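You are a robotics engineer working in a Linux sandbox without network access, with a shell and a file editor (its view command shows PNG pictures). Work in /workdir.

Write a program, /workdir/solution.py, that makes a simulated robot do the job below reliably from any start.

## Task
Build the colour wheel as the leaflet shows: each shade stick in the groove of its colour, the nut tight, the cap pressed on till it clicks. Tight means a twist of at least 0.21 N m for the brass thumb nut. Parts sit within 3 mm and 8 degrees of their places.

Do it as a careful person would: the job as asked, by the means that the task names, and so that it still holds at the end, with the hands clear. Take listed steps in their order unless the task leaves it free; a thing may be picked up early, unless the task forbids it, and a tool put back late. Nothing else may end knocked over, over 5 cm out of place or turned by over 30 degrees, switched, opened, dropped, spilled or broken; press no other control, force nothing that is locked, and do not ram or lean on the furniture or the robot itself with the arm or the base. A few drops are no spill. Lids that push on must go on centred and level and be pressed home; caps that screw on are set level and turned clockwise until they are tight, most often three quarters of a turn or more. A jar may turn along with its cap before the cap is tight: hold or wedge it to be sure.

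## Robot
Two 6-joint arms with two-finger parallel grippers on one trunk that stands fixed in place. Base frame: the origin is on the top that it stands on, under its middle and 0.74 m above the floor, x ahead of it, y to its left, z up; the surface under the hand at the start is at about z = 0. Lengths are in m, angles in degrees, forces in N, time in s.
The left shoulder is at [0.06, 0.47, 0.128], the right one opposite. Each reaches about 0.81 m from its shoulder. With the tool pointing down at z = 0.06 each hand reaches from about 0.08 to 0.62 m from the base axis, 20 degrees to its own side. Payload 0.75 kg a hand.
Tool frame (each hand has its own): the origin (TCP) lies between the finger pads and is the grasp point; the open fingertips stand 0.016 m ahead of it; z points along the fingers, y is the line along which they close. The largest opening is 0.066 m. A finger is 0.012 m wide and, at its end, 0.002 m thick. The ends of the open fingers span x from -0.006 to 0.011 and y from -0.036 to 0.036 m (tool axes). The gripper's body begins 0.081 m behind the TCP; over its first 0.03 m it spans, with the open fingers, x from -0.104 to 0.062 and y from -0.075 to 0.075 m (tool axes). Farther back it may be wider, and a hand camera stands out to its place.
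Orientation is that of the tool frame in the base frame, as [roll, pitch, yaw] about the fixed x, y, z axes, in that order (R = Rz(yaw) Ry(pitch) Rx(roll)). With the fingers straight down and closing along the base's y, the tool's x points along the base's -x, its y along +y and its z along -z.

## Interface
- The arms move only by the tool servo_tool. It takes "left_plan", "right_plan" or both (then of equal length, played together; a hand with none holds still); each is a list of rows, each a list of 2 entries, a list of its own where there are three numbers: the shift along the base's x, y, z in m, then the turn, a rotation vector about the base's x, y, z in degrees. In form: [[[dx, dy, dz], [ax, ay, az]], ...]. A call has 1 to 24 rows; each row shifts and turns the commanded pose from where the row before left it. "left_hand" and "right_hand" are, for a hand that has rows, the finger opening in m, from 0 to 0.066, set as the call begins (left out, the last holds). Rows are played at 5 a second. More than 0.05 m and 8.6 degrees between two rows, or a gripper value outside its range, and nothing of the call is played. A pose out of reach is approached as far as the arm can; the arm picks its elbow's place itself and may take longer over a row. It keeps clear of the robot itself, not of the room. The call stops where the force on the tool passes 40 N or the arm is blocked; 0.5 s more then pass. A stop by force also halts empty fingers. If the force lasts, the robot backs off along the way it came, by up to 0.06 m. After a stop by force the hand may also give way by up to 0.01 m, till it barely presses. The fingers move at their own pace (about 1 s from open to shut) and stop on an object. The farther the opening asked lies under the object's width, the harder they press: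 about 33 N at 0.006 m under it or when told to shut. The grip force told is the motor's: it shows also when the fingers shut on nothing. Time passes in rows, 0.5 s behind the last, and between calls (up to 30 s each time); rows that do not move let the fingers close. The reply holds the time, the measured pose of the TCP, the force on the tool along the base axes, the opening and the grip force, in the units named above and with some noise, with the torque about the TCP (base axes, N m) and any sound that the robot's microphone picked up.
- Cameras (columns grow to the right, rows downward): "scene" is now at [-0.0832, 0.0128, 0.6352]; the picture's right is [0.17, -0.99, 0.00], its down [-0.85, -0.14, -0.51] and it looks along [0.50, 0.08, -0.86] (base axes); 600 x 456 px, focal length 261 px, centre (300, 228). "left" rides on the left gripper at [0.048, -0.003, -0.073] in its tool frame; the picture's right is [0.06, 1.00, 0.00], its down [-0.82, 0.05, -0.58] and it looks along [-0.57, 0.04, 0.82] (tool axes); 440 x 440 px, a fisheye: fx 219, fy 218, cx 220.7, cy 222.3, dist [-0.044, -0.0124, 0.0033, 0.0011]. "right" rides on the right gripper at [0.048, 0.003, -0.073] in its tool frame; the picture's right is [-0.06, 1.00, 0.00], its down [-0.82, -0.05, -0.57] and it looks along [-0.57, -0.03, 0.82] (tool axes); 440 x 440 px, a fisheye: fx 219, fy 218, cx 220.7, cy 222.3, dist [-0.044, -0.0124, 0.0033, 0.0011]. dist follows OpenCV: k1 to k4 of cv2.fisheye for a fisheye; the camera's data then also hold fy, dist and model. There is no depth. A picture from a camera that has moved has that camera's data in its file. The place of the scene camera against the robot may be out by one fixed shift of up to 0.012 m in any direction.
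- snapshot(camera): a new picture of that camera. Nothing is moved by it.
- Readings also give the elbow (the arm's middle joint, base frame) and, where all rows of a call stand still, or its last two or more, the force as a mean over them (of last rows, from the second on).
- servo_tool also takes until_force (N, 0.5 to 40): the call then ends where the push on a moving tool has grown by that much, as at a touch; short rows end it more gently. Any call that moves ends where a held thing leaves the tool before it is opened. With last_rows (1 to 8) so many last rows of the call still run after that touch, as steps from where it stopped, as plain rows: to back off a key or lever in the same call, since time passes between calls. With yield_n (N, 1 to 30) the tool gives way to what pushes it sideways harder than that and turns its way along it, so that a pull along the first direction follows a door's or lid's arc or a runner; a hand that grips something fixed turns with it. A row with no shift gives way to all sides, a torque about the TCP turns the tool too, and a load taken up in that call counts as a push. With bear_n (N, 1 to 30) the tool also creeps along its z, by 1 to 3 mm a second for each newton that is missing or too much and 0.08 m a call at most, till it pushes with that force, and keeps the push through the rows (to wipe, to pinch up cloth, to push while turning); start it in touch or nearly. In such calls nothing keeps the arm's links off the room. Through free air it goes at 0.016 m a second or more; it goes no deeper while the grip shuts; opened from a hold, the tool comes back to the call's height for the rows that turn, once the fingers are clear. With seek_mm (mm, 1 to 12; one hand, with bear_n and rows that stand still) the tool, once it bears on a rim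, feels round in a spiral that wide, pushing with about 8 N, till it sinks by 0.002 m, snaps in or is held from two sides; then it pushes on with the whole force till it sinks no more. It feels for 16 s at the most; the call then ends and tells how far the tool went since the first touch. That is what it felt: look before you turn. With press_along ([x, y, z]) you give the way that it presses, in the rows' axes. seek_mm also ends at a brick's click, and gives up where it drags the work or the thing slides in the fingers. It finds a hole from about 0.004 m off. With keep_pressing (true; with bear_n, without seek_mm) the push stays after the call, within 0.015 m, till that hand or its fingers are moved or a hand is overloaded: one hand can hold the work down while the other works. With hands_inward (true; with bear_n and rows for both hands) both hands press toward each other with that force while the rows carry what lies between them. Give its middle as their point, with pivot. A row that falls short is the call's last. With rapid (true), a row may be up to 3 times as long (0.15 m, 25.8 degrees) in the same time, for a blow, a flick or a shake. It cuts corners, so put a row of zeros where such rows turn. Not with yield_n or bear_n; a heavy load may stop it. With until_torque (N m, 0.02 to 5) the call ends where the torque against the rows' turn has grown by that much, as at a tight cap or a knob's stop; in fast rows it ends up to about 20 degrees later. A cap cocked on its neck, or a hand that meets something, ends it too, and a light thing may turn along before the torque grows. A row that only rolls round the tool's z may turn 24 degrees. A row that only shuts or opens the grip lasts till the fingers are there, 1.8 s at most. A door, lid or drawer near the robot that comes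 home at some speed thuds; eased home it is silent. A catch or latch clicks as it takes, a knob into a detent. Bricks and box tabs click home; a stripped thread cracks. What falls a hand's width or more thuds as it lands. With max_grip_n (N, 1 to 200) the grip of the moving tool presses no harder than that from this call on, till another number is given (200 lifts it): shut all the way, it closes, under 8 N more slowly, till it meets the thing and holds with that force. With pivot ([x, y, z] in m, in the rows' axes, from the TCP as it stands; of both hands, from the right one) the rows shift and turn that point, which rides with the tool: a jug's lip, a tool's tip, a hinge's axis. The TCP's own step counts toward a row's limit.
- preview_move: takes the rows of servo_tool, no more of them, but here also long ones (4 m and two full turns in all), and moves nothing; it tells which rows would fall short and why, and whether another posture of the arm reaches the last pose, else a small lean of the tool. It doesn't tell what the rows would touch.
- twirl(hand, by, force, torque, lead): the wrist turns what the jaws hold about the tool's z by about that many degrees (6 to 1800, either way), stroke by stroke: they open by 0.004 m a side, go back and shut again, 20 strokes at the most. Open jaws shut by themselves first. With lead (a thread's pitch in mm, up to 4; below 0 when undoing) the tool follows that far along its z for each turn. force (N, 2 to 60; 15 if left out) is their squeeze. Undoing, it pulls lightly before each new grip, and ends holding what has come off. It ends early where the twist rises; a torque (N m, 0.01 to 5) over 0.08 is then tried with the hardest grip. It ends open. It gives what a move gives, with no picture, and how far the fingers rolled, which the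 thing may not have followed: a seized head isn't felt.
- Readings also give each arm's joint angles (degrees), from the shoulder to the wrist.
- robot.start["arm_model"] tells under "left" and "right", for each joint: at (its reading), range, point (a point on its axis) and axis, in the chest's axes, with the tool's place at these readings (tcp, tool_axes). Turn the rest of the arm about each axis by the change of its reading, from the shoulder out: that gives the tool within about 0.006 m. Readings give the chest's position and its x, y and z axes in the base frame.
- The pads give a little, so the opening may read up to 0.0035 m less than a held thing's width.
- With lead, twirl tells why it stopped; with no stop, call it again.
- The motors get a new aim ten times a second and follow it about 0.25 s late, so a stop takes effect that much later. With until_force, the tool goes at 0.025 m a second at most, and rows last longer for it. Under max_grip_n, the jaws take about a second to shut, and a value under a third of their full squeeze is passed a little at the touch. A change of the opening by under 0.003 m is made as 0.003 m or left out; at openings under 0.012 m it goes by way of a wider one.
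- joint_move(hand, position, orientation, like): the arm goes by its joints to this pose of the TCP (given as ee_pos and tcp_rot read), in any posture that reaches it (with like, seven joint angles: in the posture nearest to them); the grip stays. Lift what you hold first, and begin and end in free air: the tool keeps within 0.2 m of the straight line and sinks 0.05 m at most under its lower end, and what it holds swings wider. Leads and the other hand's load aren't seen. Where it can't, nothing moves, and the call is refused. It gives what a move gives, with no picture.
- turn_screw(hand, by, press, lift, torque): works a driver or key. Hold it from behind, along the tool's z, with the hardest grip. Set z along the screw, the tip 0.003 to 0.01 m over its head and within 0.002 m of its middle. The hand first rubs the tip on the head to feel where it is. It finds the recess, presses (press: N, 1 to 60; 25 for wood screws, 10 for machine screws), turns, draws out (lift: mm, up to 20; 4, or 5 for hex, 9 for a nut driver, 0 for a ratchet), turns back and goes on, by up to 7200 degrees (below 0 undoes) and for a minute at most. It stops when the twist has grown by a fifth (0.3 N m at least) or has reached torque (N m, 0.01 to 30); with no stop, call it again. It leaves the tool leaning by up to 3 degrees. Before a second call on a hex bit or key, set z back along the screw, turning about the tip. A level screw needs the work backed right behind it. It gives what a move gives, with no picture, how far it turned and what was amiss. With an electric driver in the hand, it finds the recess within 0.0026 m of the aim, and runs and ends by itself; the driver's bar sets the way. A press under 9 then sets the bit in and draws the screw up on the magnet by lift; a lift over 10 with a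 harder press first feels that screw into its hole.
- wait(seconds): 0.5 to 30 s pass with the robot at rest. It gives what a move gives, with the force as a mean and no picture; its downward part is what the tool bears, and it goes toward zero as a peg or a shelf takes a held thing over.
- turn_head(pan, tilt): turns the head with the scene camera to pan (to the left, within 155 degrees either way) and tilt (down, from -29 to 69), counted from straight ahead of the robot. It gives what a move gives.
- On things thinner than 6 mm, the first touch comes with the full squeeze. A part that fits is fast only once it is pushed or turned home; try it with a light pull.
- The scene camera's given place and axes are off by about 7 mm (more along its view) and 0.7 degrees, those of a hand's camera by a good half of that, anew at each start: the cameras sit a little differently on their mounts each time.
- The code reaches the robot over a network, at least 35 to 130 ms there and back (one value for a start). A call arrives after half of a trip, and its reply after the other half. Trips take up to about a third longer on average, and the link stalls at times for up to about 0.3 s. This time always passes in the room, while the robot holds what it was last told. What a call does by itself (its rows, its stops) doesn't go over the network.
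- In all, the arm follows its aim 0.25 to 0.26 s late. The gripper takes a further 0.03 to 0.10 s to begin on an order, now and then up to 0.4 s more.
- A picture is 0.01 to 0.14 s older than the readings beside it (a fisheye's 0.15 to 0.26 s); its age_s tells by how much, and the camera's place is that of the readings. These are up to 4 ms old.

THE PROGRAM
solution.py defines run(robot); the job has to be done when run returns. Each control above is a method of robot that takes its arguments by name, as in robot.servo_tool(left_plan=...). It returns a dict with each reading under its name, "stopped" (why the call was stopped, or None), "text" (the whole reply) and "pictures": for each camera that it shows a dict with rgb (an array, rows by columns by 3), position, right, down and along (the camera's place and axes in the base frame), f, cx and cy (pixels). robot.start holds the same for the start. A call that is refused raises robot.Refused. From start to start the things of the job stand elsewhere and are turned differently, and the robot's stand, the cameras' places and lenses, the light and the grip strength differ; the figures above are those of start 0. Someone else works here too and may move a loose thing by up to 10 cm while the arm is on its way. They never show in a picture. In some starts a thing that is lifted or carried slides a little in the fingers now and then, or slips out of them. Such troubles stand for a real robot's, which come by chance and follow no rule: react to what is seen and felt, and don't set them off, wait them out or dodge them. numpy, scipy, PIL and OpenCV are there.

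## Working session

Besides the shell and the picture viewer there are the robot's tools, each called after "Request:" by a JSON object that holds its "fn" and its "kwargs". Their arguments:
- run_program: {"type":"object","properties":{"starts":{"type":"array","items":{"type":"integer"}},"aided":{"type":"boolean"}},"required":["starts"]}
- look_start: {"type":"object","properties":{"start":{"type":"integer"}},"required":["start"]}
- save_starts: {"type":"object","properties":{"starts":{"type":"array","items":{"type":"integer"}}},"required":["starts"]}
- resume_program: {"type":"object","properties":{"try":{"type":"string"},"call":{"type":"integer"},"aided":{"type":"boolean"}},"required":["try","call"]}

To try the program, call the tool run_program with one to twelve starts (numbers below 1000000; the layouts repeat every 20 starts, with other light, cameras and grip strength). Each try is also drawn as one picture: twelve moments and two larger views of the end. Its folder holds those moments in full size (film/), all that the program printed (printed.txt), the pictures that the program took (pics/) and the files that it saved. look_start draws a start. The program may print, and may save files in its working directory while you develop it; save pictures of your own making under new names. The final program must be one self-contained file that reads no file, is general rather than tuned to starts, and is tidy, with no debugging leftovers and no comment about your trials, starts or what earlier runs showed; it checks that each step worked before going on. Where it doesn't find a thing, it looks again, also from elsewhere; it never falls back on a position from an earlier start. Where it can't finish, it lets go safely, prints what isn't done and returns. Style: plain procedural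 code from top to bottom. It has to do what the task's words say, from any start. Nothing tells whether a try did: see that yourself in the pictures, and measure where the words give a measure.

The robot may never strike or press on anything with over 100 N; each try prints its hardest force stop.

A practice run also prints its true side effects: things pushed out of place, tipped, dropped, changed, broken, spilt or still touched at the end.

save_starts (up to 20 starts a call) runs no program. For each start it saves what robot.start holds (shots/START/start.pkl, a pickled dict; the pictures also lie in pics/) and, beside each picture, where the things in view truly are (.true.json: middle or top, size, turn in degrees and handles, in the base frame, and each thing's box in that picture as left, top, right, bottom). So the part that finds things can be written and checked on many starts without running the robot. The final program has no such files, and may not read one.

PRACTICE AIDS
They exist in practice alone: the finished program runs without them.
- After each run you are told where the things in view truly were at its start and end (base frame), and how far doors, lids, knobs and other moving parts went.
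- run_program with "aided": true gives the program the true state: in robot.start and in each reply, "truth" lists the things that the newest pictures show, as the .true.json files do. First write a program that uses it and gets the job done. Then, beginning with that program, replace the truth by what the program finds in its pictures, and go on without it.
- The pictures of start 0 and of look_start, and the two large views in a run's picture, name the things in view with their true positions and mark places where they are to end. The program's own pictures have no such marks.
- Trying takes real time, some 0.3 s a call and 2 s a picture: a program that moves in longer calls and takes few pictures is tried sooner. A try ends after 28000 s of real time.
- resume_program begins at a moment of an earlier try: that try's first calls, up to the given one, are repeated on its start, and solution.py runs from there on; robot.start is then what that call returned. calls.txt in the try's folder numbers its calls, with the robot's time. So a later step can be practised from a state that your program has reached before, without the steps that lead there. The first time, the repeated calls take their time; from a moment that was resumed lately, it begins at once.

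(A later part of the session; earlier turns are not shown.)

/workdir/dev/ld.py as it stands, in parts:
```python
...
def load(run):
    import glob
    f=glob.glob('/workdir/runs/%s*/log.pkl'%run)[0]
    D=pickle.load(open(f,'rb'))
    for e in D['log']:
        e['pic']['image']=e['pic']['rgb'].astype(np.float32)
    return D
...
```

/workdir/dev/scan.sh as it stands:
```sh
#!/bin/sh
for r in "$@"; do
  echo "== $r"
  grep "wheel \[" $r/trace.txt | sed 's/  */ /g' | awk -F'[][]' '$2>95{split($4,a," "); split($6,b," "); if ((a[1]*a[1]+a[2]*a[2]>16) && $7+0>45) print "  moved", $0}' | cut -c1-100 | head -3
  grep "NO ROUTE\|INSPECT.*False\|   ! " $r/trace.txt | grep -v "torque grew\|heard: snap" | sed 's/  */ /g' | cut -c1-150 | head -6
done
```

Request:
{"fn": "run_program", "kwargs": {"starts": [620,621,625,626,628,629,631,632,633,636,637,639]}}

```text
start 620: the program ran to its end; ended at 1073 s after 778 calls; force stops 0; side effects: none; picture: runs/073_start620/film.png
truly, at the start (base frame, m): wheel stand middle [0.319, 0.002, 0.071], turned -91.0 degrees; red shade stick middle [0.347, 0.253, 0.019], turned 89.0 degrees; orange shade stick middle [0.379, -0.227, 0.019], turned -91.0 degrees; yellow shade stick middle [0.215, 0.256, 0.019], turned 89.0 degrees; green shade stick middle [0.247, -0.224, 0.019], turned -91.0 degrees; teal shade stick middle [0.435, 0.251, 0.019], turned 89.0 degrees; blue shade stick middle [0.291, -0.225, 0.019], turned -91.0 degrees; purple shade stick middle [0.259, 0.255, 0.019], turned 89.0 degrees; pink shade stick middle [0.423, -0.228, 0.019], turned -91.0 degrees; brown shade stick middle [0.203, -0.223, 0.019], turned -91.0 degrees; black shade stick middle [0.391, 0.252, 0.019], turned 89.0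 degrees; grey shade stick middle [0.335, -0.226, 0.019], turned -91.0 degrees; white shade stick middle [0.303, 0.254, 0.019], turned 89.0 degrees; black wheel cover middle [0.393, 0.147, 0.019], turned -91.0 degrees; pink grip sleeve middle [0.446, -0.154, 0.026], turned 139.0 degrees; wide washer middle [0.316, -0.136, 0.017], turned -91.0 degrees
truly, at the end (base frame, m): wheel stand middle [0.319, 0.002, 0.071], turned -92.0 degrees; red shade stick middle [0.386, 0.0, 0.048], turned -2.0 degrees; orange shade stick middle [0.375, -0.034, 0.048], turned -32.0 degrees; yellow shade stick middle [0.35, -0.057, 0.048], turned -62.0 degrees; green shade stick middle [0.317, -0.064, 0.048], turned -92.0 degrees; teal shade stick middle [0.284, -0.054, 0.048], turned -121.0 degrees; blue shade stick middle [0.261, -0.03, 0.048], turned -152.0 degrees; purple shade stick middle [0.253, 0.004, 0.048], turned 178.0 degrees; pink shade stick middle [0.263, 0.037, 0.048], turned 148.0 degrees; brown shade stick middle [0.288, 0.06, 0.048], turned 118.0 degrees; black shade stick middle [0.321, 0.068, 0.048], turned 88.0 degrees; grey shade stick middle [0.354, 0.058, 0.048], turned 58.0 degrees; white shade stick middle [0.377, 0.033, 0.048], turned 28.0 degrees; black wheel cover middle [0.319, 0.001, 0.059], turned 25.0 degrees; pink grip sleeve middle [0.319, 0.001, 0.088], turned -176.0 degrees; wide washer middle [0.319, 0.002, 0.107], turned -35.0 degrees
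[996] The nut took a twist of 0.39 N m.
[1064] The wheel is built: the sticks lie in their grooves, the nut is tight and the cap has clicked.

start 621: the program ran to its end; ended at 1115 s after 823 calls; force stops 0; side effects: none; picture: runs/073_start621/film.png
truly, at the start (base frame, m): wheel stand middle [0.365, -0.002, 0.071], turned -90.0 degrees; red shade stick middle [0.387, 0.25, 0.019], turned 90.0 degrees; orange shade stick middle [0.431, -0.229, 0.019], turned -90.0 degrees; yellow shade stick middle [0.255, 0.25, 0.019], turned 90.0 degrees; green shade stick middle [0.299, -0.229, 0.019], turned -90.0 degrees; teal shade stick middle [0.475, 0.25, 0.019], turned 90.0 degrees; blue shade stick middle [0.343, -0.229, 0.019], turned -90.0 degrees; purple shade stick middle [0.299, 0.25, 0.019], turned 90.0 degrees; pink shade stick middle [0.475, -0.229, 0.019], turned -90.0 degrees; brown shade stick middle [0.255, -0.229, 0.019], turned -90.0 degrees; black shade stick middle [0.431, 0.25, 0.019], turned 90.0 degrees; grey shade stick middle [0.387, -0.229, 0.019], turned -90.0 degrees; white shade stick middle [0.343, 0.25, 0.019], turned 90.0 degrees; black wheel cover middle [0.435, 0.145, 0.019], turned -90.0 degrees; pink grip sleeve middle [0.494, -0.089, 0.026], turned -123.0 degrees; wide washer middle [0.365, -0.14, 0.017], turned -90.0 degrees
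truly, at the end (base frame, m): wheel stand middle [0.365, -0.002, 0.071], turned -90.0 degrees; red shade stick middle [0.431, -0.002, 0.048], turned 0.0 degrees; orange shade stick middle [0.422, -0.035, 0.048], turned -30.0 degrees; yellow shade stick middle [0.398, -0.06, 0.048], turned -60.0 degrees; green shade stick middle [0.364, -0.068, 0.048], turned -91.0 degrees; teal shade stick middle [0.331, -0.059, 0.048], turned -120.0 degrees; blue shade stick middle [0.307, -0.035, 0.048], turned -150.0 degrees; purple shade stick middle [0.299, -0.002, 0.048], turned 180.0 degrees; pink shade stick middle [0.308, 0.032, 0.048], turned 150.0 degrees; brown shade stick middle [0.332, 0.056, 0.048], turned 120.0 degrees; black shade stick middle [0.365, 0.065, 0.048], turned 90.0 degrees; grey shade stick middle [0.399, 0.055, 0.048], turned 60.0 degrees; white shade stick middle [0.423, 0.031, 0.048], turned 30.0 degrees; black wheel cover middle [0.365, -0.001, 0.059], turned -121.0 degrees; pink grip sleeve middle [0.365, -0.002, 0.088], turned -124.0 degrees; wide washer middle [0.365, -0.002, 0.107], turned -29.0 degrees
[1018] The nut took a twist of 0.34 N m.
[1110] The wheel is built: the sticks lie in their grooves, the nut is tight and the cap has clicked.

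start 625: the program ran to its end; ended at 1142 s after 824 calls; force stops 0; side effects: none; picture: runs/073_start625/film.png
truly, at the start (base frame, m): wheel stand middle [0.365, -0.052, 0.071], turned -90.0 degrees; red shade stick middle [0.387, 0.2, 0.019], turned 90.0 degrees; orange shade stick middle [0.431, -0.28, 0.019], turned -90.0 degrees; yellow shade stick middle [0.255, 0.2, 0.019], turned 90.0 degrees; green shade stick middle [0.299, -0.28, 0.019], turned -90.0 degrees; teal shade stick middle [0.475, 0.2, 0.019], turned 90.0 degrees; blue shade stick middle [0.343, -0.28, 0.019], turned -90.0 degrees; purple shade stick middle [0.299, 0.2, 0.019], turned 90.0 degrees; pink shade stick middle [0.475, -0.28, 0.019], turned -90.0 degrees; brown shade stick middle [0.255, -0.28, 0.019], turned -90.0 degrees; black shade stick middle [0.431, 0.2, 0.019], turned 90.0 degrees; grey shade stick middle [0.387, -0.28, 0.019], turned -90.0 degrees; white shade stick middle [0.343, 0.2, 0.019], turned 90.0 degrees; black wheel cover middle [0.435, 0.095, 0.019], turned -90.0 degrees; pink grip sleeve middle [0.426, -0.165, 0.026], turned 88.0 degrees; wide washer middle [0.365, -0.19, 0.017], turned -90.0 degrees
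truly, at the end (base frame, m): wheel stand middle [0.365, -0.051, 0.071], turned -91.0 degrees; orange shade stick middle [0.423, -0.085, 0.048], turned -31.0 degrees; yellow shade stick middle [0.399, -0.109, 0.048], turned -60.0 degrees; green shade stick middle [0.365, -0.117, 0.048], turned -90.0 degrees; teal shade stick middle [0.331, -0.108, 0.048], turned -122.0 degrees; blue shade stick middle [0.308, -0.084, 0.048], turned -151.0 degrees; purple shade stick middle [0.299, -0.05, 0.048], turned 179.0 degrees; pink shade stick middle [0.309, -0.017, 0.048], turned 150.0 degrees; brown shade stick middle [0.333, 0.007, 0.048], turned 120.0 degrees; black shade stick middle [0.366, 0.016, 0.048], turned 89.0 degrees; grey shade stick middle [0.399, 0.006, 0.048], turned 59.0 degrees; white shade stick middle [0.423, -0.019, 0.048], turned 29.0 degrees; black wheel cover middle [0.366, -0.05, 0.06], turned -2.0 degrees; pink grip sleeve middle [0.366, -0.051, 0.088], turned -152.0 degrees; wide washer middle [0.365, -0.051, 0.107], turned -42.0 degrees; brass thumb nut middle [0.365, -0.051, 0.116], turned -7.0 degrees
[1076] The nut took a twist of 0.34 N m.
[1135] The wheel is built: the sticks lie in their grooves, the nut is tight and the cap has clicked.

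start 626: the program ran to its end; ended at 1263 s after 886 calls; force stops 0; side effects: none; picture: runs/073_start626/film.png
truly, at the start (base frame, m): wheel stand middle [0.265, -0.052, 0.071], turned -90.0 degrees; red shade stick middle [0.287, 0.2, 0.019], turned 90.0 degrees; orange shade stick middle [0.331, -0.279, 0.019], turned -90.0 degrees; yellow shade stick middle [0.155, 0.2, 0.019], turned 90.0 degrees; green shade stick middle [0.199, -0.279, 0.019], turned -90.0 degrees; teal shade stick middle [0.375, 0.2, 0.019], turned 90.0 degrees; blue shade stick middle [0.243, -0.279, 0.019], turned -90.0 degrees; purple shade stick middle [0.199, 0.2, 0.019], turned 90.0 degrees; pink shade stick middle [0.375, -0.279, 0.019], turned -90.0 degrees; brown shade stick middle [0.155, -0.279, 0.019], turned -90.0 degrees; black shade stick middle [0.331, 0.2, 0.019], turned 90.0 degrees; grey shade stick middle [0.287, -0.279, 0.019], turned -90.0 degrees; white shade stick middle [0.243, 0.2, 0.019], turned 90.0 degrees; black wheel cover middle [0.335, 0.095, 0.019], turned -90.0 degrees; pink grip sleeve middle [0.421, -0.163, 0.018], turned -38.0 degrees; wide washer middle [0.265, -0.19, 0.017], turned -90.0 degrees
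truly, at the end (base frame, m): wheel stand middle [0.266, -0.051, 0.071], turned -91.0 degrees; red shade stick middle [0.332, -0.053, 0.048], turned -1.0 degrees; orange shade stick middle [0.322, -0.086, 0.048], turned -31.0 degrees; yellow shade stick middle [0.297, -0.11, 0.048], turned -61.0 degrees; green shade stick middle [0.264, -0.117, 0.048], turned -91.0 degrees; teal shade stick middle [0.23, -0.108, 0.048], turned -121.0 degrees; blue shade stick middle [0.207, -0.083, 0.048], turned -151.0 degrees; purple shade stick middle [0.199, -0.049, 0.048], turned 179.0 degrees; pink shade stick middle [0.209, -0.016, 0.048], turned 149.0 degrees; brown shade stick middle [0.234, 0.007, 0.048], turned 119.0 degrees; black shade stick middle [0.268, 0.015, 0.048], turned 89.0 degrees; grey shade stick middle [0.301, 0.005, 0.048], turned 59.0 degrees; white shade stick middle [0.324, -0.02, 0.048], turned 29.0 degrees; black wheel cover middle [0.266, -0.051, 0.059], turned -96.0 degrees; pink grip sleeve middle [0.266, -0.051, 0.088], turned -30.0 degrees; wide washer middle [0.266, -0.051, 0.107], turned -36.0 degrees
[1147] The nut took a twist of 0.37 N m.
[1255] The wheel is built: the sticks lie in their grooves, the nut is tight and the cap has clicked.

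start 628: the program ran to its end; ended at 1187 s after 844 calls; force stops 0; side effects: none; picture: runs/073_start628/film.png
truly, at the start (base frame, m): wheel stand middle [0.315, -0.002, 0.071], turned -90.0 degrees; red shade stick middle [0.337, 0.25, 0.019], turned 90.0 degrees; orange shade stick middle [0.381, -0.23, 0.019], turned -90.0 degrees; yellow shade stick middle [0.205, 0.25, 0.019], turned 90.0 degrees; green shade stick middle [0.249, -0.23, 0.019], turned -90.0 degrees; teal shade stick middle [0.425, 0.25, 0.019], turned 90.0 degrees; blue shade stick middle [0.293, -0.23, 0.019], turned -90.0 degrees; purple shade stick middle [0.249, 0.25, 0.019], turned 90.0 degrees; pink shade stick middle [0.425, -0.23, 0.019], turned -90.0 degrees; brown shade stick middle [0.205, -0.23, 0.019], turned -90.0 degrees; black shade stick middle [0.381, 0.25, 0.019], turned 90.0 degrees; grey shade stick middle [0.337, -0.23, 0.019], turned -90.0 degrees; white shade stick middle [0.293, 0.25, 0.019], turned 90.0 degrees; black wheel cover middle [0.385, 0.145, 0.019], turned -90.0 degrees; pink grip sleeve middle [0.449, -0.029, 0.026], turned -91.0 degrees; wide washer middle [0.315, -0.14, 0.017], turned -90.0 degrees
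truly, at the end (base frame, m): wheel stand middle [0.315, -0.001, 0.071], turned -90.0 degrees; red shade stick middle [0.382, -0.002, 0.048], turned 0.0 degrees; orange shade stick middle [0.372, -0.036, 0.048], turned -30.0 degrees; yellow shade stick middle [0.348, -0.06, 0.048], turned -60.0 degrees; green shade stick middle [0.315, -0.067, 0.048], turned -89.0 degrees; teal shade stick middle [0.281, -0.059, 0.048], turned -121.0 degrees; blue shade stick middle [0.257, -0.034, 0.048], turned -150.0 degrees; purple shade stick middle [0.248, 0.0, 0.048], turned 180.0 degrees; pink shade stick middle [0.258, 0.032, 0.048], turned 150.0 degrees; brown shade stick middle [0.283, 0.057, 0.048], turned 119.0 degrees; black shade stick middle [0.316, 0.065, 0.048], turned 90.0 degrees; grey shade stick middle [0.349, 0.056, 0.048], turned 60.0 degrees; white shade stick middle [0.373, 0.031, 0.048], turned 30.0 degrees; black wheel cover middle [0.315, -0.002, 0.059], turned 148.0 degrees; pink grip sleeve middle [0.315, -0.002, 0.088], turned -113.0 degrees; wide washer middle [0.315, -0.002, 0.107], turned -59.0 degrees
[1117] The nut took a twist of 0.40 N m.
[1178] The wheel is built: the sticks lie in their grooves, the nut is tight and the cap has clicked.

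start 629: the program ran to its end; ended at 1197 s after 837 calls; force stops 0; side effects: none; picture: runs/073_start629/film.png
truly, at the start (base frame, m): wheel stand middle [0.365, -0.052, 0.071], turned -90.0 degrees; red shade stick middle [0.387, 0.2, 0.019], turned 90.0 degrees; orange shade stick middle [0.431, -0.279, 0.019], turned -90.0 degrees; yellow shade stick middle [0.255, 0.2, 0.019], turned 90.0 degrees; green shade stick middle [0.299, -0.279, 0.019], turned -90.0 degrees; teal shade stick middle [0.475, 0.2, 0.019], turned 90.0 degrees; blue shade stick middle [0.343, -0.279, 0.019], turned -90.0 degrees; purple shade stick middle [0.299, 0.2, 0.019], turned 90.0 degrees; pink shade stick middle [0.475, -0.279, 0.019], turned -90.0 degrees; brown shade stick middle [0.255, -0.279, 0.019], turned -90.0 degrees; black shade stick middle [0.431, 0.2, 0.019], turned 90.0 degrees; grey shade stick middle [0.387, -0.279, 0.019], turned -90.0 degrees; white shade stick middle [0.343, 0.2, 0.019], turned 90.0 degrees; black wheel cover middle [0.435, 0.095, 0.019], turned -90.0 degrees; pink grip sleeve middle [0.503, -0.164, 0.026], turned 37.0 degrees; wide washer middle [0.365, -0.19, 0.017], turned -90.0 degrees
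truly, at the end (base frame, m): wheel stand middle [0.365, -0.051, 0.071], turned -92.0 degrees; red shade stick middle [0.432, -0.054, 0.048], turned -2.0 degrees; orange shade stick middle [0.421, -0.086, 0.048], turned -32.0 degrees; yellow shade stick middle [0.396, -0.11, 0.048], turned -62.0 degrees; green shade stick middle [0.363, -0.117, 0.048], turned -91.0 degrees; teal shade stick middle [0.33, -0.108, 0.048], turned -121.0 degrees; blue shade stick middle [0.306, -0.082, 0.048], turned -152.0 degrees; purple shade stick middle [0.298, -0.049, 0.048], turned 178.0 degrees; pink shade stick middle [0.309, -0.016, 0.048], turned 148.0 degrees; brown shade stick middle [0.334, 0.007, 0.048], turned 118.0 degrees; black shade stick middle [0.367, 0.015, 0.048], turned 88.0 degrees; grey shade stick middle [0.4, 0.005, 0.048], turned 58.0 degrees; white shade stick middle [0.424, -0.02, 0.048], turned 27.0 degrees; black wheel cover middle [0.366, -0.052, 0.059], turned -93.0 degrees; pink grip sleeve middle [0.365, -0.051, 0.088], turned 3.0 degrees; wide washer middle [0.365, -0.051, 0.107], turned -33.0 degrees
[1117] The nut took a twist of 0.37 N m.
[1188] The wheel is built: the sticks lie in their grooves, the nut is tight and the cap has clicked.

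start 631: the program ran to its end; ended at 1187 s after 789 calls; force stops 0; side effects: none; picture: runs/073_start631/film.png
truly, at the start (base frame, m): wheel stand middle [0.178, -0.008, 0.07], turned 13.0 degrees; red shade stick middle [0.337, 0.25, 0.019], turned 90.0 degrees; orange shade stick middle [0.381, -0.229, 0.019], turned -90.0 degrees; yellow shade stick middle [0.205, 0.25, 0.019], turned 90.0 degrees; green shade stick middle [0.249, -0.229, 0.019], turned -90.0 degrees; teal shade stick middle [0.425, 0.25, 0.019], turned 90.0 degrees; blue shade stick middle [0.293, -0.229, 0.019], turned -90.0 degrees; purple shade stick middle [0.249, 0.25, 0.019], turned 90.0 degrees; pink shade stick middle [0.425, -0.229, 0.019], turned -90.0 degrees; brown shade stick middle [0.205, -0.229, 0.019], turned -90.0 degrees; black shade stick middle [0.381, 0.25, 0.019], turned 90.0 degrees; grey shade stick middle [0.337, -0.229, 0.019], turned -90.0 degrees; white shade stick middle [0.293, 0.25, 0.019], turned 90.0 degrees; black wheel cover middle [0.385, 0.145, 0.019], turned -90.0 degrees; pink grip sleeve middle [0.402, -0.025, 0.026], turned 142.0 degrees; wide washer middle [0.315, -0.14, 0.017], turned -90.0 degrees
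truly, at the end (base frame, m): wheel stand middle [0.176, -0.006, 0.07], turned 11.0 degrees; red shade stick middle [0.166, 0.059, 0.046], turned 101.0 degrees; orange shade stick middle [0.2, 0.057, 0.048], turned 71.0 degrees; yellow shade stick middle [0.228, 0.037, 0.051], turned 41.0 degrees; green shade stick middle [0.243, 0.006, 0.052], turned 11.0 degrees; teal shade stick middle [0.24, -0.028, 0.052], turned -19.0 degrees; blue shade stick middle [0.22, -0.056, 0.05], turned -49.0 degrees; purple shade stick middle [0.19, -0.071, 0.048], turned -79.0 degrees; pink shade stick middle [0.155, -0.068, 0.045], turned -109.0 degrees; brown shade stick middle [0.127, -0.049, 0.042], turned -139.0 degrees; black shade stick middle [0.113, -0.018, 0.041], turned -169.0 degrees; grey shade stick middle [0.115, 0.017, 0.041], turned 160.0 degrees; white shade stick middle [0.135, 0.045, 0.043], turned 131.0 degrees; black wheel cover middle [0.177, -0.006, 0.058], turned -82.0 degrees; pink grip sleeve middle [0.175, -0.006, 0.086], turned 149.0 degrees; brass thumb nut middle [0.172, -0.006, 0.114], turned -119.0 degrees
[1106] The nut took a twist of 0.37 N m.
[1178] Stopped: the white stick is not seen in its groove. Not done: white stick.

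start 632: the program ran to its end; ended at 1201 s after 882 calls; force stops 0; side effects: none; picture: runs/073_start632/film.png
truly, at the start (base frame, m): wheel stand middle [0.37, 0.007, 0.071], turned -90.0 degrees; red shade stick middle [0.392, 0.258, 0.019], turned 90.0 degrees; orange shade stick middle [0.436, -0.221, 0.019], turned -90.0 degrees; yellow shade stick middle [0.26, 0.258, 0.019], turned 90.0 degrees; green shade stick middle [0.304, -0.221, 0.019], turned -90.0 degrees; teal shade stick middle [0.48, 0.258, 0.019], turned 90.0 degrees; blue shade stick middle [0.348, -0.221, 0.019], turned -90.0 degrees; purple shade stick middle [0.304, 0.258, 0.019], turned 90.0 degrees; pink shade stick middle [0.48, -0.221, 0.019], turned -90.0 degrees; brown shade stick middle [0.26, -0.221, 0.019], turned -90.0 degrees; black shade stick middle [0.436, 0.258, 0.019], turned 90.0 degrees; grey shade stick middle [0.392, -0.221, 0.019], turned -90.0 degrees; white shade stick middle [0.348, 0.258, 0.019], turned 90.0 degrees; black wheel cover middle [0.44, 0.154, 0.019], turned -90.0 degrees; pink grip sleeve middle [0.501, -0.026, 0.026], turned -149.0 degrees; wide washer middle [0.37, -0.131, 0.017], turned -90.0 degrees
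truly, at the end (base frame, m): wheel stand middle [0.37, 0.007, 0.071], turned -91.0 degrees; red shade stick middle [0.437, 0.006, 0.048], turned -1.0 degrees; orange shade stick middle [0.427, -0.027, 0.048], turned -31.0 degrees; yellow shade stick middle [0.403, -0.051, 0.048], turned -60.0 degrees; green shade stick middle [0.369, -0.059, 0.048], turned -91.0 degrees; teal shade stick middle [0.336, -0.05, 0.048], turned -120.0 degrees; blue shade stick middle [0.312, -0.026, 0.048], turned -150.0 degrees; purple shade stick middle [0.303, 0.008, 0.048], turned 179.0 degrees; pink shade stick middle [0.313, 0.041, 0.048], turned 149.0 degrees; brown shade stick middle [0.338, 0.065, 0.048], turned 119.0 degrees; black shade stick middle [0.371, 0.073, 0.048], turned 89.0 degrees; grey shade stick middle [0.404, 0.064, 0.048], turned 60.0 degrees; white shade stick middle [0.428, 0.039, 0.048], turned 30.0 degrees; black wheel cover middle [0.37, 0.007, 0.059], turned 57.0 degrees; pink grip sleeve middle [0.37, 0.007, 0.088], turned -159.0 degrees; wide washer middle [0.37, 0.007, 0.107], turned -33.0 degrees
[628] Trouble with the cover: stopped in row 7 (left hand): the held thing left the tool.
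[1111] The nut took a twist of 0.33 N m.
[1195] The wheel is built: the sticks lie in their grooves, the nut is tight and the cap has clicked.

start 633: the program ran to its end; ended at 1024 s after 724 calls; force stops 0; side effects: none; picture: runs/073_start633/film.png
truly, at the start (base frame, m): wheel stand middle [0.27, 0.002, 0.071], turned -91.0 degrees; red shade stick middle [0.295, 0.253, 0.019], turned 89.0 degrees; orange shade stick middle [0.333, -0.227, 0.019], turned -91.0 degrees; yellow shade stick middle [0.163, 0.255, 0.019], turned 89.0 degrees; green shade stick middle [0.201, -0.225, 0.019], turned -91.0 degrees; teal shade stick middle [0.383, 0.252, 0.019], turned 89.0 degrees; blue shade stick middle [0.245, -0.225, 0.019], turned -91.0 degrees; purple shade stick middle [0.207, 0.254, 0.019], turned 89.0 degrees; pink shade stick middle [0.377, -0.227, 0.019], turned -91.0 degrees; brown shade stick middle [0.157, -0.224, 0.019], turned -91.0 degrees; black shade stick middle [0.339, 0.252, 0.019], turned 89.0 degrees; grey shade stick middle [0.289, -0.226, 0.019], turned -91.0 degrees; white shade stick middle [0.251, 0.254, 0.019], turned 89.0 degrees; black wheel cover middle [0.342, 0.148, 0.019], turned -91.0 degrees; pink grip sleeve middle [0.338, -0.122, 0.026], turned 47.0 degrees; wide washer middle [0.268, -0.136, 0.017], turned -91.0 degrees
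truly, at the end (base frame, m): wheel stand middle [0.27, 0.001, 0.071], turned -91.0 degrees; red shade stick middle [0.337, 0.0, 0.048], turned -1.0 degrees; orange shade stick middle [0.327, -0.034, 0.048], turned -32.0 degrees; yellow shade stick middle [0.302, -0.058, 0.048], turned -61.0 degrees; green shade stick middle [0.269, -0.065, 0.048], turned -89.0 degrees; teal shade stick middle [0.236, -0.055, 0.048], turned -121.0 degrees; blue shade stick middle [0.212, -0.031, 0.048], turned -151.0 degrees; purple shade stick middle [0.204, 0.002, 0.048], turned 179.0 degrees; pink shade stick middle [0.213, 0.035, 0.048], turned 149.0 degrees; brown shade stick middle [0.238, 0.059, 0.048], turned 119.0 degrees; black shade stick middle [0.271, 0.068, 0.048], turned 89.0 degrees; grey shade stick middle [0.304, 0.058, 0.048], turned 59.0 degrees; white shade stick middle [0.328, 0.033, 0.048], turned 29.0 degrees; black wheel cover middle [0.27, 0.001, 0.06], turned -32.0 degrees; pink grip sleeve middle [0.27, 0.002, 0.088], turned 35.0 degrees; wide washer middle [0.269, 0.001, 0.107], turned -54.0 degrees
[958] The nut took a twist of 0.43 N m.
[1018] The wheel is built: the sticks lie in their grooves, the nut is tight and the cap has clicked.

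start 636: the program ran to its end; ended at 1067 s after 762 calls; force stops 0; side effects: none; picture: runs/073_start636/film.png
truly, at the start (base frame, m): wheel stand middle [0.265, -0.002, 0.071], turned -90.0 degrees; red shade stick middle [0.287, 0.25, 0.019], turned 90.0 degrees; orange shade stick middle [0.331, -0.229, 0.019], turned -90.0 degrees; yellow shade stick middle [0.155, 0.25, 0.019], turned 90.0 degrees; green shade stick middle [0.199, -0.229, 0.019], turned -90.0 degrees; teal shade stick middle [0.375, 0.25, 0.019], turned 90.0 degrees; blue shade stick middle [0.243, -0.229, 0.019], turned -90.0 degrees; purple shade stick middle [0.199, 0.25, 0.019], turned 90.0 degrees; pink shade stick middle [0.375, -0.229, 0.019], turned -90.0 degrees; brown shade stick middle [0.155, -0.229, 0.019], turned -90.0 degrees; black shade stick middle [0.331, 0.25, 0.019], turned 90.0 degrees; grey shade stick middle [0.287, -0.229, 0.019], turned -90.0 degrees; white shade stick middle [0.243, 0.25, 0.019], turned 90.0 degrees; black wheel cover middle [0.335, 0.145, 0.019], turned -90.0 degrees; pink grip sleeve middle [0.372, -0.101, 0.026], turned -80.0 degrees; wide washer middle [0.265, -0.14, 0.017], turned -90.0 degrees
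truly, at the end (base frame, m): wheel stand middle [0.266, -0.001, 0.071], turned -89.0 degrees; red shade stick middle [0.333, -0.001, 0.048], turned 1.0 degrees; orange shade stick middle [0.324, -0.034, 0.048], turned -29.0 degrees; yellow shade stick middle [0.3, -0.058, 0.048], turned -58.0 degrees; green shade stick middle [0.267, -0.067, 0.048], turned -88.0 degrees; teal shade stick middle [0.234, -0.059, 0.048], turned -119.0 degrees; blue shade stick middle [0.209, -0.036, 0.048], turned -149.0 degrees; purple shade stick middle [0.2, -0.002, 0.048], turned -179.0 degrees; pink shade stick middle [0.208, 0.031, 0.048], turned 151.0 degrees; brown shade stick middle [0.232, 0.055, 0.048], turned 121.0 degrees; black shade stick middle [0.265, 0.065, 0.048], turned 91.0 degrees; grey shade stick middle [0.298, 0.057, 0.048], turned 61.0 degrees; white shade stick middle [0.323, 0.033, 0.048], turned 31.0 degrees; black wheel cover middle [0.266, -0.001, 0.059], turned -30.0 degrees; pink grip sleeve middle [0.266, -0.002, 0.088], turned -38.0 degrees; wide washer middle [0.266, -0.001, 0.107], turned -31.0 degrees
[1001] The nut took a twist of 0.38 N m.
[1060] The wheel is built: the sticks lie in their grooves, the nut is tight and the cap has clicked.

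start 637: the program ran to its end; ended at 1192 s after 849 calls; force stops 0; side effects: none; picture: runs/073_start637/film.png
truly, at the start (base frame, m): wheel stand middle [0.317, 0.002, 0.071], turned -89.0 degrees; red shade stick middle [0.337, 0.254, 0.019], turned 91.0 degrees; orange shade stick middle [0.386, -0.225, 0.019], turned -89.0 degrees; yellow shade stick middle [0.205, 0.252, 0.019], turned 91.0 degrees; green shade stick middle [0.254, -0.226, 0.019], turned -89.0 degrees; teal shade stick middle [0.425, 0.255, 0.019], turned 91.0 degrees; blue shade stick middle [0.298, -0.226, 0.019], turned -89.0 degrees; purple shade stick middle [0.249, 0.253, 0.019], turned 91.0 degrees; pink shade stick middle [0.43, -0.224, 0.019], turned -89.0 degrees; brown shade stick middle [0.21, -0.227, 0.019], turned -89.0 degrees; black shade stick middle [0.381, 0.254, 0.019], turned 91.0 degrees; grey shade stick middle [0.342, -0.225, 0.019], turned -89.0 degrees; white shade stick middle [0.293, 0.253, 0.019], turned 91.0 degrees; black wheel cover middle [0.386, 0.15, 0.019], turned -89.0 degrees; pink grip sleeve middle [0.425, -0.043, 0.026], turned -97.0 degrees; wide washer middle [0.319, -0.136, 0.017], turned -89.0 degrees
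truly, at the end (base frame, m): wheel stand middle [0.318, 0.002, 0.071], turned -90.0 degrees; red shade stick middle [0.384, 0.002, 0.048], turned 0.0 degrees; orange shade stick middle [0.375, -0.031, 0.048], turned -30.0 degrees; yellow shade stick middle [0.351, -0.056, 0.048], turned -60.0 degrees; green shade stick middle [0.318, -0.064, 0.048], turned -91.0 degrees; teal shade stick middle [0.284, -0.056, 0.048], turned -119.0 degrees; blue shade stick middle [0.26, -0.032, 0.048], turned -149.0 degrees; purple shade stick middle [0.251, 0.002, 0.048], turned -179.0 degrees; pink shade stick middle [0.26, 0.034, 0.048], turned 150.0 degrees; brown shade stick middle [0.284, 0.059, 0.048], turned 120.0 degrees; black shade stick middle [0.317, 0.069, 0.048], turned 90.0 degrees; grey shade stick middle [0.35, 0.06, 0.048], turned 61.0 degrees; white shade stick middle [0.375, 0.035, 0.048], turned 31.0 degrees; black wheel cover middle [0.318, 0.001, 0.059], turned 120.0 degrees; pink grip sleeve middle [0.318, 0.002, 0.088], turned -38.0 degrees; wide washer middle [0.318, 0.002, 0.107], turned -9.0 degrees
[770] Trouble with the washer: the washer is not in the fingers as it should be.
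[1102] The nut took a twist of 0.35 N m.
[1185] The wheel is built: the sticks lie in their grooves, the nut is tight and the cap has clicked.

start 639: the program ran to its end; ended at 1172 s after 781 calls; force stops 0; side effects: none; picture: runs/073_start639/film.png
truly, at the start (base frame, m): wheel stand middle [0.265, -0.052, 0.071], turned -90.0 degrees; red shade stick middle [0.287, 0.2, 0.019], turned 90.0 degrees; orange shade stick middle [0.331, -0.279, 0.019], turned -90.0 degrees; yellow shade stick middle [0.155, 0.2, 0.019], turned 90.0 degrees; green shade stick middle [0.199, -0.279, 0.019], turned -90.0 degrees; teal shade stick middle [0.375, 0.2, 0.019], turned 90.0 degrees; blue shade stick middle [0.243, -0.279, 0.019], turned -90.0 degrees; purple shade stick middle [0.199, 0.2, 0.019], turned 90.0 degrees; pink shade stick middle [0.375, -0.279, 0.019], turned -90.0 degrees; brown shade stick middle [0.155, -0.279, 0.019], turned -90.0 degrees; black shade stick middle [0.331, 0.2, 0.019], turned 90.0 degrees; grey shade stick middle [0.287, -0.279, 0.019], turned -90.0 degrees; white shade stick middle [0.243, 0.2, 0.019], turned 90.0 degrees; black wheel cover middle [0.335, 0.095, 0.019], turned -90.0 degrees; pink grip sleeve middle [0.4, -0.066, 0.026], turned -83.0 degrees; wide washer middle [0.265, -0.19, 0.017], turned -90.0 degrees
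truly, at the end (base frame, m): wheel stand middle [0.266, -0.051, 0.071], turned -90.0 degrees; red shade stick middle [0.332, -0.051, 0.048], turned -1.0 degrees; orange shade stick middle [0.323, -0.085, 0.048], turned -30.0 degrees; yellow shade stick middle [0.298, -0.108, 0.048], turned -60.0 degrees; green shade stick middle [0.265, -0.117, 0.048], turned -90.0 degrees; teal shade stick middle [0.232, -0.108, 0.048], turned -120.0 degrees; blue shade stick middle [0.208, -0.083, 0.048], turned -150.0 degrees; purple shade stick middle [0.199, -0.05, 0.048], turned 180.0 degrees; pink shade stick middle [0.209, -0.017, 0.048], turned 150.0 degrees; brown shade stick middle [0.233, 0.007, 0.048], turned 120.0 degrees; black shade stick middle [0.266, 0.016, 0.048], turned 90.0 degrees; grey shade stick middle [0.299, 0.007, 0.048], turned 60.0 degrees; white shade stick middle [0.324, -0.018, 0.048], turned 30.0 degrees; black wheel cover middle [0.266, -0.05, 0.059], turned 88.0 degrees; pink grip sleeve middle [0.265, -0.05, 0.088], turned -130.0 degrees; wide washer middle [0.265, -0.05, 0.107], turned -33.0 degrees
[1071] The nut took a twist of 0.35 N m.
[1166] The wheel is built: the sticks lie in their grooves, the nut is tight and the cap has clicked.
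```

```bash
cd /workdir; dev/scan.sh runs/073_*; grep -v PLAN runs/073_start631/trace.txt | tail -62 | cut -c1-190
```

```text
== runs/073_start620
== runs/073_start621
== runs/073_start625
== runs/073_start626
== runs/073_start628
== runs/073_start629
== runs/073_start631
== runs/073_start632
[628] ! stopped in row 7 (left hand): the held thing left the tool; the commanded pose is now the measured one ['stopped in row 7 (left hand): the hel
[734] INSPECT sleeve [509.5 -28.5 8. ] [0. 0. 0.] False
== runs/073_start633
== runs/073_start636
[709] INSPECT nut [142. 129. 8.] [0. 0. 0.] False
== runs/073_start637
== runs/073_start639
[1145]    held [ 0.7  0.4 19.5] [174.8   4.9 149.9] in seat [-0.7 -0.5 10.6] [-1.1  0.4  0. ]
[1147]    step err [ 0.3 -0.4 -0.4] [ 0.   0.  -0.1] F [ 2.6 16.4  3. ]
[1147] look 168 right call 764
[1147]    see cap [-0.1 -0.1  0.5] [-0.  -0.7  0. ] at [172.9  -7.9 129.6] [ -4.9  -0.2 100.3] share 0.65
[1147]    held [ 0.8  0.3 19. ] [174.8   5.7 149.8] in seat [-0.4  0.2  3.6] [-0.2 -1.2  0.1]
[1148]    fingers 0.0 0.0166 28.0
[1156]    ! None ['heard: snap']
[1156]    bear 30 [ 0.3  4.5 20.9] depth 23
[1157]    fingers 0.032299999999999995 0.0326 0.0
[1159] look 169 right call 776
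[1159]    wheel [ 0.1  0.1 -0.2] [-0.1 -0.2 -0.1] 111
[1159]    see cap [-0.6  0.4  0.3] [-0.4 -1.3  0. ] at [172.8  -8.4 128. ] [ -5.2  -0.4 100.2] share 0.92
[1159]    misplaced cap [0.73 2.28 1.34 0.  ]
[1159] BUILT cap call 776
[1164]   travel right [209.1  -0.9 120.6] [-180.   -10.  -164.5] err [-2.8 -0.7 -1.5] [-0.   0.3  0.3] F [1.3 2.5 3.6]
[1164] look 170 right call 780
[1164]    wheel [ 0.6 -0.7 -0.3] [-0.3 -0.3 -0.1] 137
[1164]    see red [ 0.2 -0.3 -0.5] [-0.1 -0.1 -0.1] at [175.   25.5  47. ] [ -5.    0.7 100. ]
[1164]    misplaced red [ 0.36 -0.51  0.09  0.07]
[1164]    wheel [ 0.6 -0.7 -0.3] [-0.3 -0.3 -0.1] 137
[1164]    see orange [ 0.2 -0.  -0.4] [-0.1 -1.2  0.2] at [191.8  24.   48.6] [-4.8 -3.  70.4]
[1164]    misplaced orange [ 0.22 -0.41  1.19  0.18]
[1164]    wheel [ 0.6 -0.7 -0.3] [-0.3 -0.3 -0.1] 137
[1164]    see yellow [ 0.3 -0.  -1.1] [-0.   0.4 -0.4] at [205.9  14.2  49.1] [-3.2 -3.5 39.8]
[1164]    misplaced yellow [ 0.29 -1.11  0.43  0.41]
[1164]    wheel [ 0.6 -0.7 -0.3] [-0.3 -0.3 -0.1] 137
[1164]    see green [-0.2 -0.1 -0.1] [-0.   1.  -0.3] at [212.6  -1.5  50.7] [-0.8 -4.   9.8]
[1164]    misplaced green [ 0.19 -0.14  0.96  0.28]
[1164]    wheel [ 0.6 -0.7 -0.3] [-0.3 -0.3 -0.1] 137
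[1164]    see teal [ 0.1 -0.7 -1.2] [ 0.  -0.1  0.2] at [211.3 -19.   49.5] [  1.8  -4.8 -19.8]
[1164]    misplaced teal [ 0.66 -1.17  0.08  0.2 ]
[1164]    wheel [ 0.6 -0.7 -0.3] [-0.3 -0.3 -0.1] 137
[1164]    see blue [ 0.  -0.5 -0.8] [ 0.   0.2 -0.1] at [201.2 -32.7  49. ] [  3.9  -2.9 -50.2]
[1164]    misplaced blue [ 0.53 -0.77  0.24  0.14]
[1164]    wheel [ 0.6 -0.7 -0.3] [-0.3 -0.3 -0.1] 137
[1164]    see purple [ 0.3 -0.8 -0.3] [0.1 0.4 0.3] at [185.5 -40.   48. ] [  5.   -0.4 -79.6]
[1164]    misplaced purple [ 0.84 -0.33  0.43  0.28]
[1164]    wheel [ 0.6 -0.7 -0.3] [-0.3 -0.3 -0.1] 137
[1164]    see pink [ 0.4 -0.7 -0.1] [0.  0.4 0.3] at [168.5 -38.2  46.8] [   4.7    2.1 -109.6]
[1164]    misplaced pink [ 0.76 -0.07  0.37  0.27]
[1164]    wheel [ 0.6 -0.7 -0.3] [-0.3 -0.3 -0.1] 137
[1164]    see brown [ 0.7 -0.5  0.4] [-0.1  0.7  0.3] at [154.4 -28.4  46.1] [   3.1    4.5 -139.5]
[1164]    misplaced brown [0.89 0.4  0.67 0.3 ]
[1164]    wheel [ 0.6 -0.7 -0.3] [-0.3 -0.3 -0.1] 137
[1164]    see black [ 0.7 -0.5 -0.5] [0.  1.  0.1] at [147.5 -12.5  44.6] [   0.9    6.  -169.8]
[1164]    misplaced black [ 0.87 -0.45  1.    0.1 ]
[1164]    wheel [ 0.6 -0.7 -0.3] [-0.3 -0.3 -0.1] 137
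[1164]    see grey [ 0.6 -0.3  0.4] [ 0.   0.2 -0.3] at [149.1   4.6  45.6] [ -1.8   4.9 159.7]
[1164]    misplaced grey [0.71 0.37 0.17 0.28]
[1164]    wheel [ 0.6 -0.7 -0.3] [-0.3 -0.3 -0.1] 137
[1164]    see white [21.8  0.1 -6. ] [ 0.1 -0.9 -0. ] at [145.8  34.7  39. ] [ -3.8   2.3 130. ]
[1164]    misplaced white [21.81 -5.96  0.86  0.04]
[1170]   travel right [ 240. -340.  230.] [180.   0. 180.] err [ 0.7 -0.2  2.2] [ 0.1 -0.2 -0. ] F [5.6 6.1 4.1]
[1170] look 171 scene call 782
[1178]   travel right [141.9  64.9  93. ] [180.    0.  -98.5] err [-1.2 -1.   1.8] [-0.2  0.1  0. ] F [-0.3 -2.4  2.1]
[1178] look 172 right call 785
[1178]    wheel [ 0.4  0.3 -0.1] [-0.1 -0.1 -0. ] 76
[1178]    see white [ 0.  -0.   3.2] [-0.2 -0.9  0.1] at [158.2  17.7  49.5] [ -3.9   2.3 130.1]
[1178]    misplaced white [0.02 3.18 0.96 0.09]
[1178] PRINT Stopped: the white stick is not seen in its groove. Not done: white stick.
[1187]   travel right [ 240. -340.  230.] [180.   0. 180.] err [-1.4 -1.9 -0.6] [ 0.2 -0.3 -0. ] F [7.  5.6 2.4]
[1187] END
```

```bash
cd /workdir; python3 - <<'E'
import pickle, cv2, numpy as np
D=pickle.load(open('runs/073_start631/log.pkl','rb'))
ims=[cv2.resize(D['log'][i]['pic']['rgb'][20:350,55:385],(660,660),interpolation=cv2.INTER_CUBIC)[...,::-1] for i in (170,172)]
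cv2.imwrite('/tmp/a.png',np.hstack(ims))
E
for r in runs/06[68]_* runs/073_*; do echo $r $(grep "misplaced white" $r/trace.txt | sed 's/misplaced white//; s/  */ /g' | tr '\n' ' '); done
```

```text
runs/066_start600 [565] [ 0.29 -0.1 1.84 0.8 ] [592] [ 1.06 -0.34 1.13 0.62] [1078] [ 0.08 -0.81 0.46 0.35]
runs/066_start601 [602] [ 0.24 -0.26 0.94 0.3 ] [628] [0.4 0.36 0.62 0.12] [1119] [ 0.16 -0.11 0.07 0.26]
runs/066_start602
runs/066_start605 [640] [0.54 0.23 0.41 1.97] [657] [1.53 0.09 0.96 1.58] [1153] [0.25 0.52 0.52 1.12]
runs/066_start606 [577] [0.25 0.53 0.55 0.11] [596] [ 1.3 -2.15 0.63 0.22] [1265] [ 0.39 -0.7 0.14 0.52]
runs/066_start608 [568] [0.43 0.68 0.19 0.34] [595] [ 1.48 -0.41 1.54 0.01] [1136] [ 0.01 -0.85 0.15 0.23]
runs/066_start609 [613] [ 0.5 -0.12 0.42 0.36] [642] [ 1.5 -0.59 0.68 0.4 ] [1136] [ 0.31 -0.4 0.03 0.16]
runs/066_start611 [611] [ 0.73 -0.05 0.86 1.03] [636] [ 1.51 -0.57 0.45 0.8 ] [1143] [ 0.07 -1.18 0.42 0.63]
runs/066_start612 [594] [0.33 0.2 1.14 0.11] [622] [ 1.11 -0.7 1.27 0.14] [1082] [ 0.33 -0.16 0.14 0.12]
runs/066_start617 [558] [ 0.36 -0.17 0.61 0.36] [576] [0.47 0.5 0.06 0.01] [1086] [ 0.13 -1. 0.45 0.47]
runs/068_start603 [492] [ 0.21 -0.21 1.2 0.1 ] [502] [ 0.46 -0.62 0.36 0.12] [988] [0.21 0.09 0.34 0. ]
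runs/068_start604 [588] [ 0.35 -0.12 0.52 1.72] [609] [0.39 1.16 0.52 1.21] [1112] [0.17 0.39 0.34 0.77]
runs/068_start607 [543] [ 0.72 -0.46 0.3 0.29] [546] [ 0.85 -1.87 0.61 0.07] [1051] [0.31 0.45 0.01 0.28]
runs/068_start610 [589] [ 0.08 -1.37 0.48 0.33] [608] [ 0.33 -0.12 0.58 0.16] [1098] [ 0.01 -0.14 0.06 0.47]
runs/068_start613 [501] [0.55 0.18 0.36 0.45] [516] [ 1.24 -0.02 1.44 0.14]
runs/068_start614 [632] [ 0.45 -0.49 0.9 0.21] [636] [ 1.52 -1.33 1.71 0.25] [1260] [ 0.16 -0.54 0.16 0.03]
runs/068_start615 [612] [ 0.6 -0.36 0.11 0.39] [626] [ 1.21 -0.2 0.73 0.08] [1192] [ 0.41 -0.16 0.25 0.28]
runs/068_start616 [521] [ 0.36 -0.21 0.18 0.25] [530] [ 1.73 -1.87 1.16 0.21] [1087] [0.22 0.08 0.03 0.31]
runs/068_start618 [546] [ 0.19 -0.3 0.47 0.13] [564] [ 0.83 -0.2 0.61 0.04] [1048] [0.04 0.07 0.02 0.09]
runs/068_start619 [577] [0.34 0.09 0.13 0.15] [596] [ 0.71 -0.04 0.18 0.63] [1428] [ 0.19 -0.26 0.17 0.03]
runs/068_start622 [600] [0.45 0.04 1.13 0.37] [626] [ 1.39 -0.75 0.89 0.05] [1166] [0.28 0.68 0.25 0.39]
runs/073_start620 [565] [ 0.62 -0.99 0.11 0.24] [582] [ 0.85 -0.75 1. 0.62] [1064] [ 0.03 -0.36 0.11 0.08]
runs/073_start621 [581] [ 0.15 -0.33 1.02 0.03] [599] [ 1.68 -0.85 0.71 0.21] [1110] [ 0.28 -0.86 0.29 0.18]
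runs/073_start625 [631] [0.22 0.54 1.09 0.06] [650] [ 1.96 -1.01 0.77 0.42] [663] [ 0.38 -0.63 0.42 0.33] [1135] [ 0.27 -0.38 0.03 0.41]
runs/073_start626 [609] [0.31 0.32 0.91 0.07] [617] [ 0.76 -0.45 0.29 0.08] [1255] [ 0.2 -0.52 0.21 0.37]
runs/073_start628 [592] [0.48 0.4 1.03 0.12] [615] [ 1.18 -0.65 0.87 0. ] [1178] [ 0.18 -0.5 0.06 0.13]
runs/073_start629 [642] [ 0.6 -0.2 1.07 1.8 ] [683] [ 2. -0.71 1.98 1.26] [695] [ 1.26 -0.5 0.99 1.92] [1188] [0.18 0.14 0.21 0.75]
runs/073_start631 [632] [0.61 0.08 0.43 0.37] [666] [ 1.63 -1.46 1.11 0.67] [1164] [21.81 -5.96 0.86 0.04] [1178] [0.02 3.18 0.96 0.09]
runs/073_start632 [575] [ 0.23 -0.31 1.87 0.21] [603] [ 1.11 -0.79 0.47 0.15] [679] [ 1.41 -0.61 0.61 0.45] [1195] [ 0.1 -1.08 0.36 0.05]
runs/073_start633 [514] [0.28 0.27 0.76 0.24] [531] [ 0.94 -0.36 1.01 0.06] [1018] [ 0. -0.93 0.26 0.35]
runs/073_start636 [545] [0.24 0.17 1.75 0.6 ] [564] [0.61 0.22 0.28 0.48] [1060] [0.01 1.29 0.46 0.38]
runs/073_start637 [560] [ 0.66 -0.06 0.87 0.4 ] [577] [ 0.76 -0.58 0.6 0.06] [1185] [ 0.19 -0.25 0.12 0.24]
runs/073_start639 [602] [ 0.32 -0.12 0.18 0.36] [623] [ 1.43 -1.21 0.95 0.34] [1166] [ 0.25 -0.34 0.09 0.12]
```

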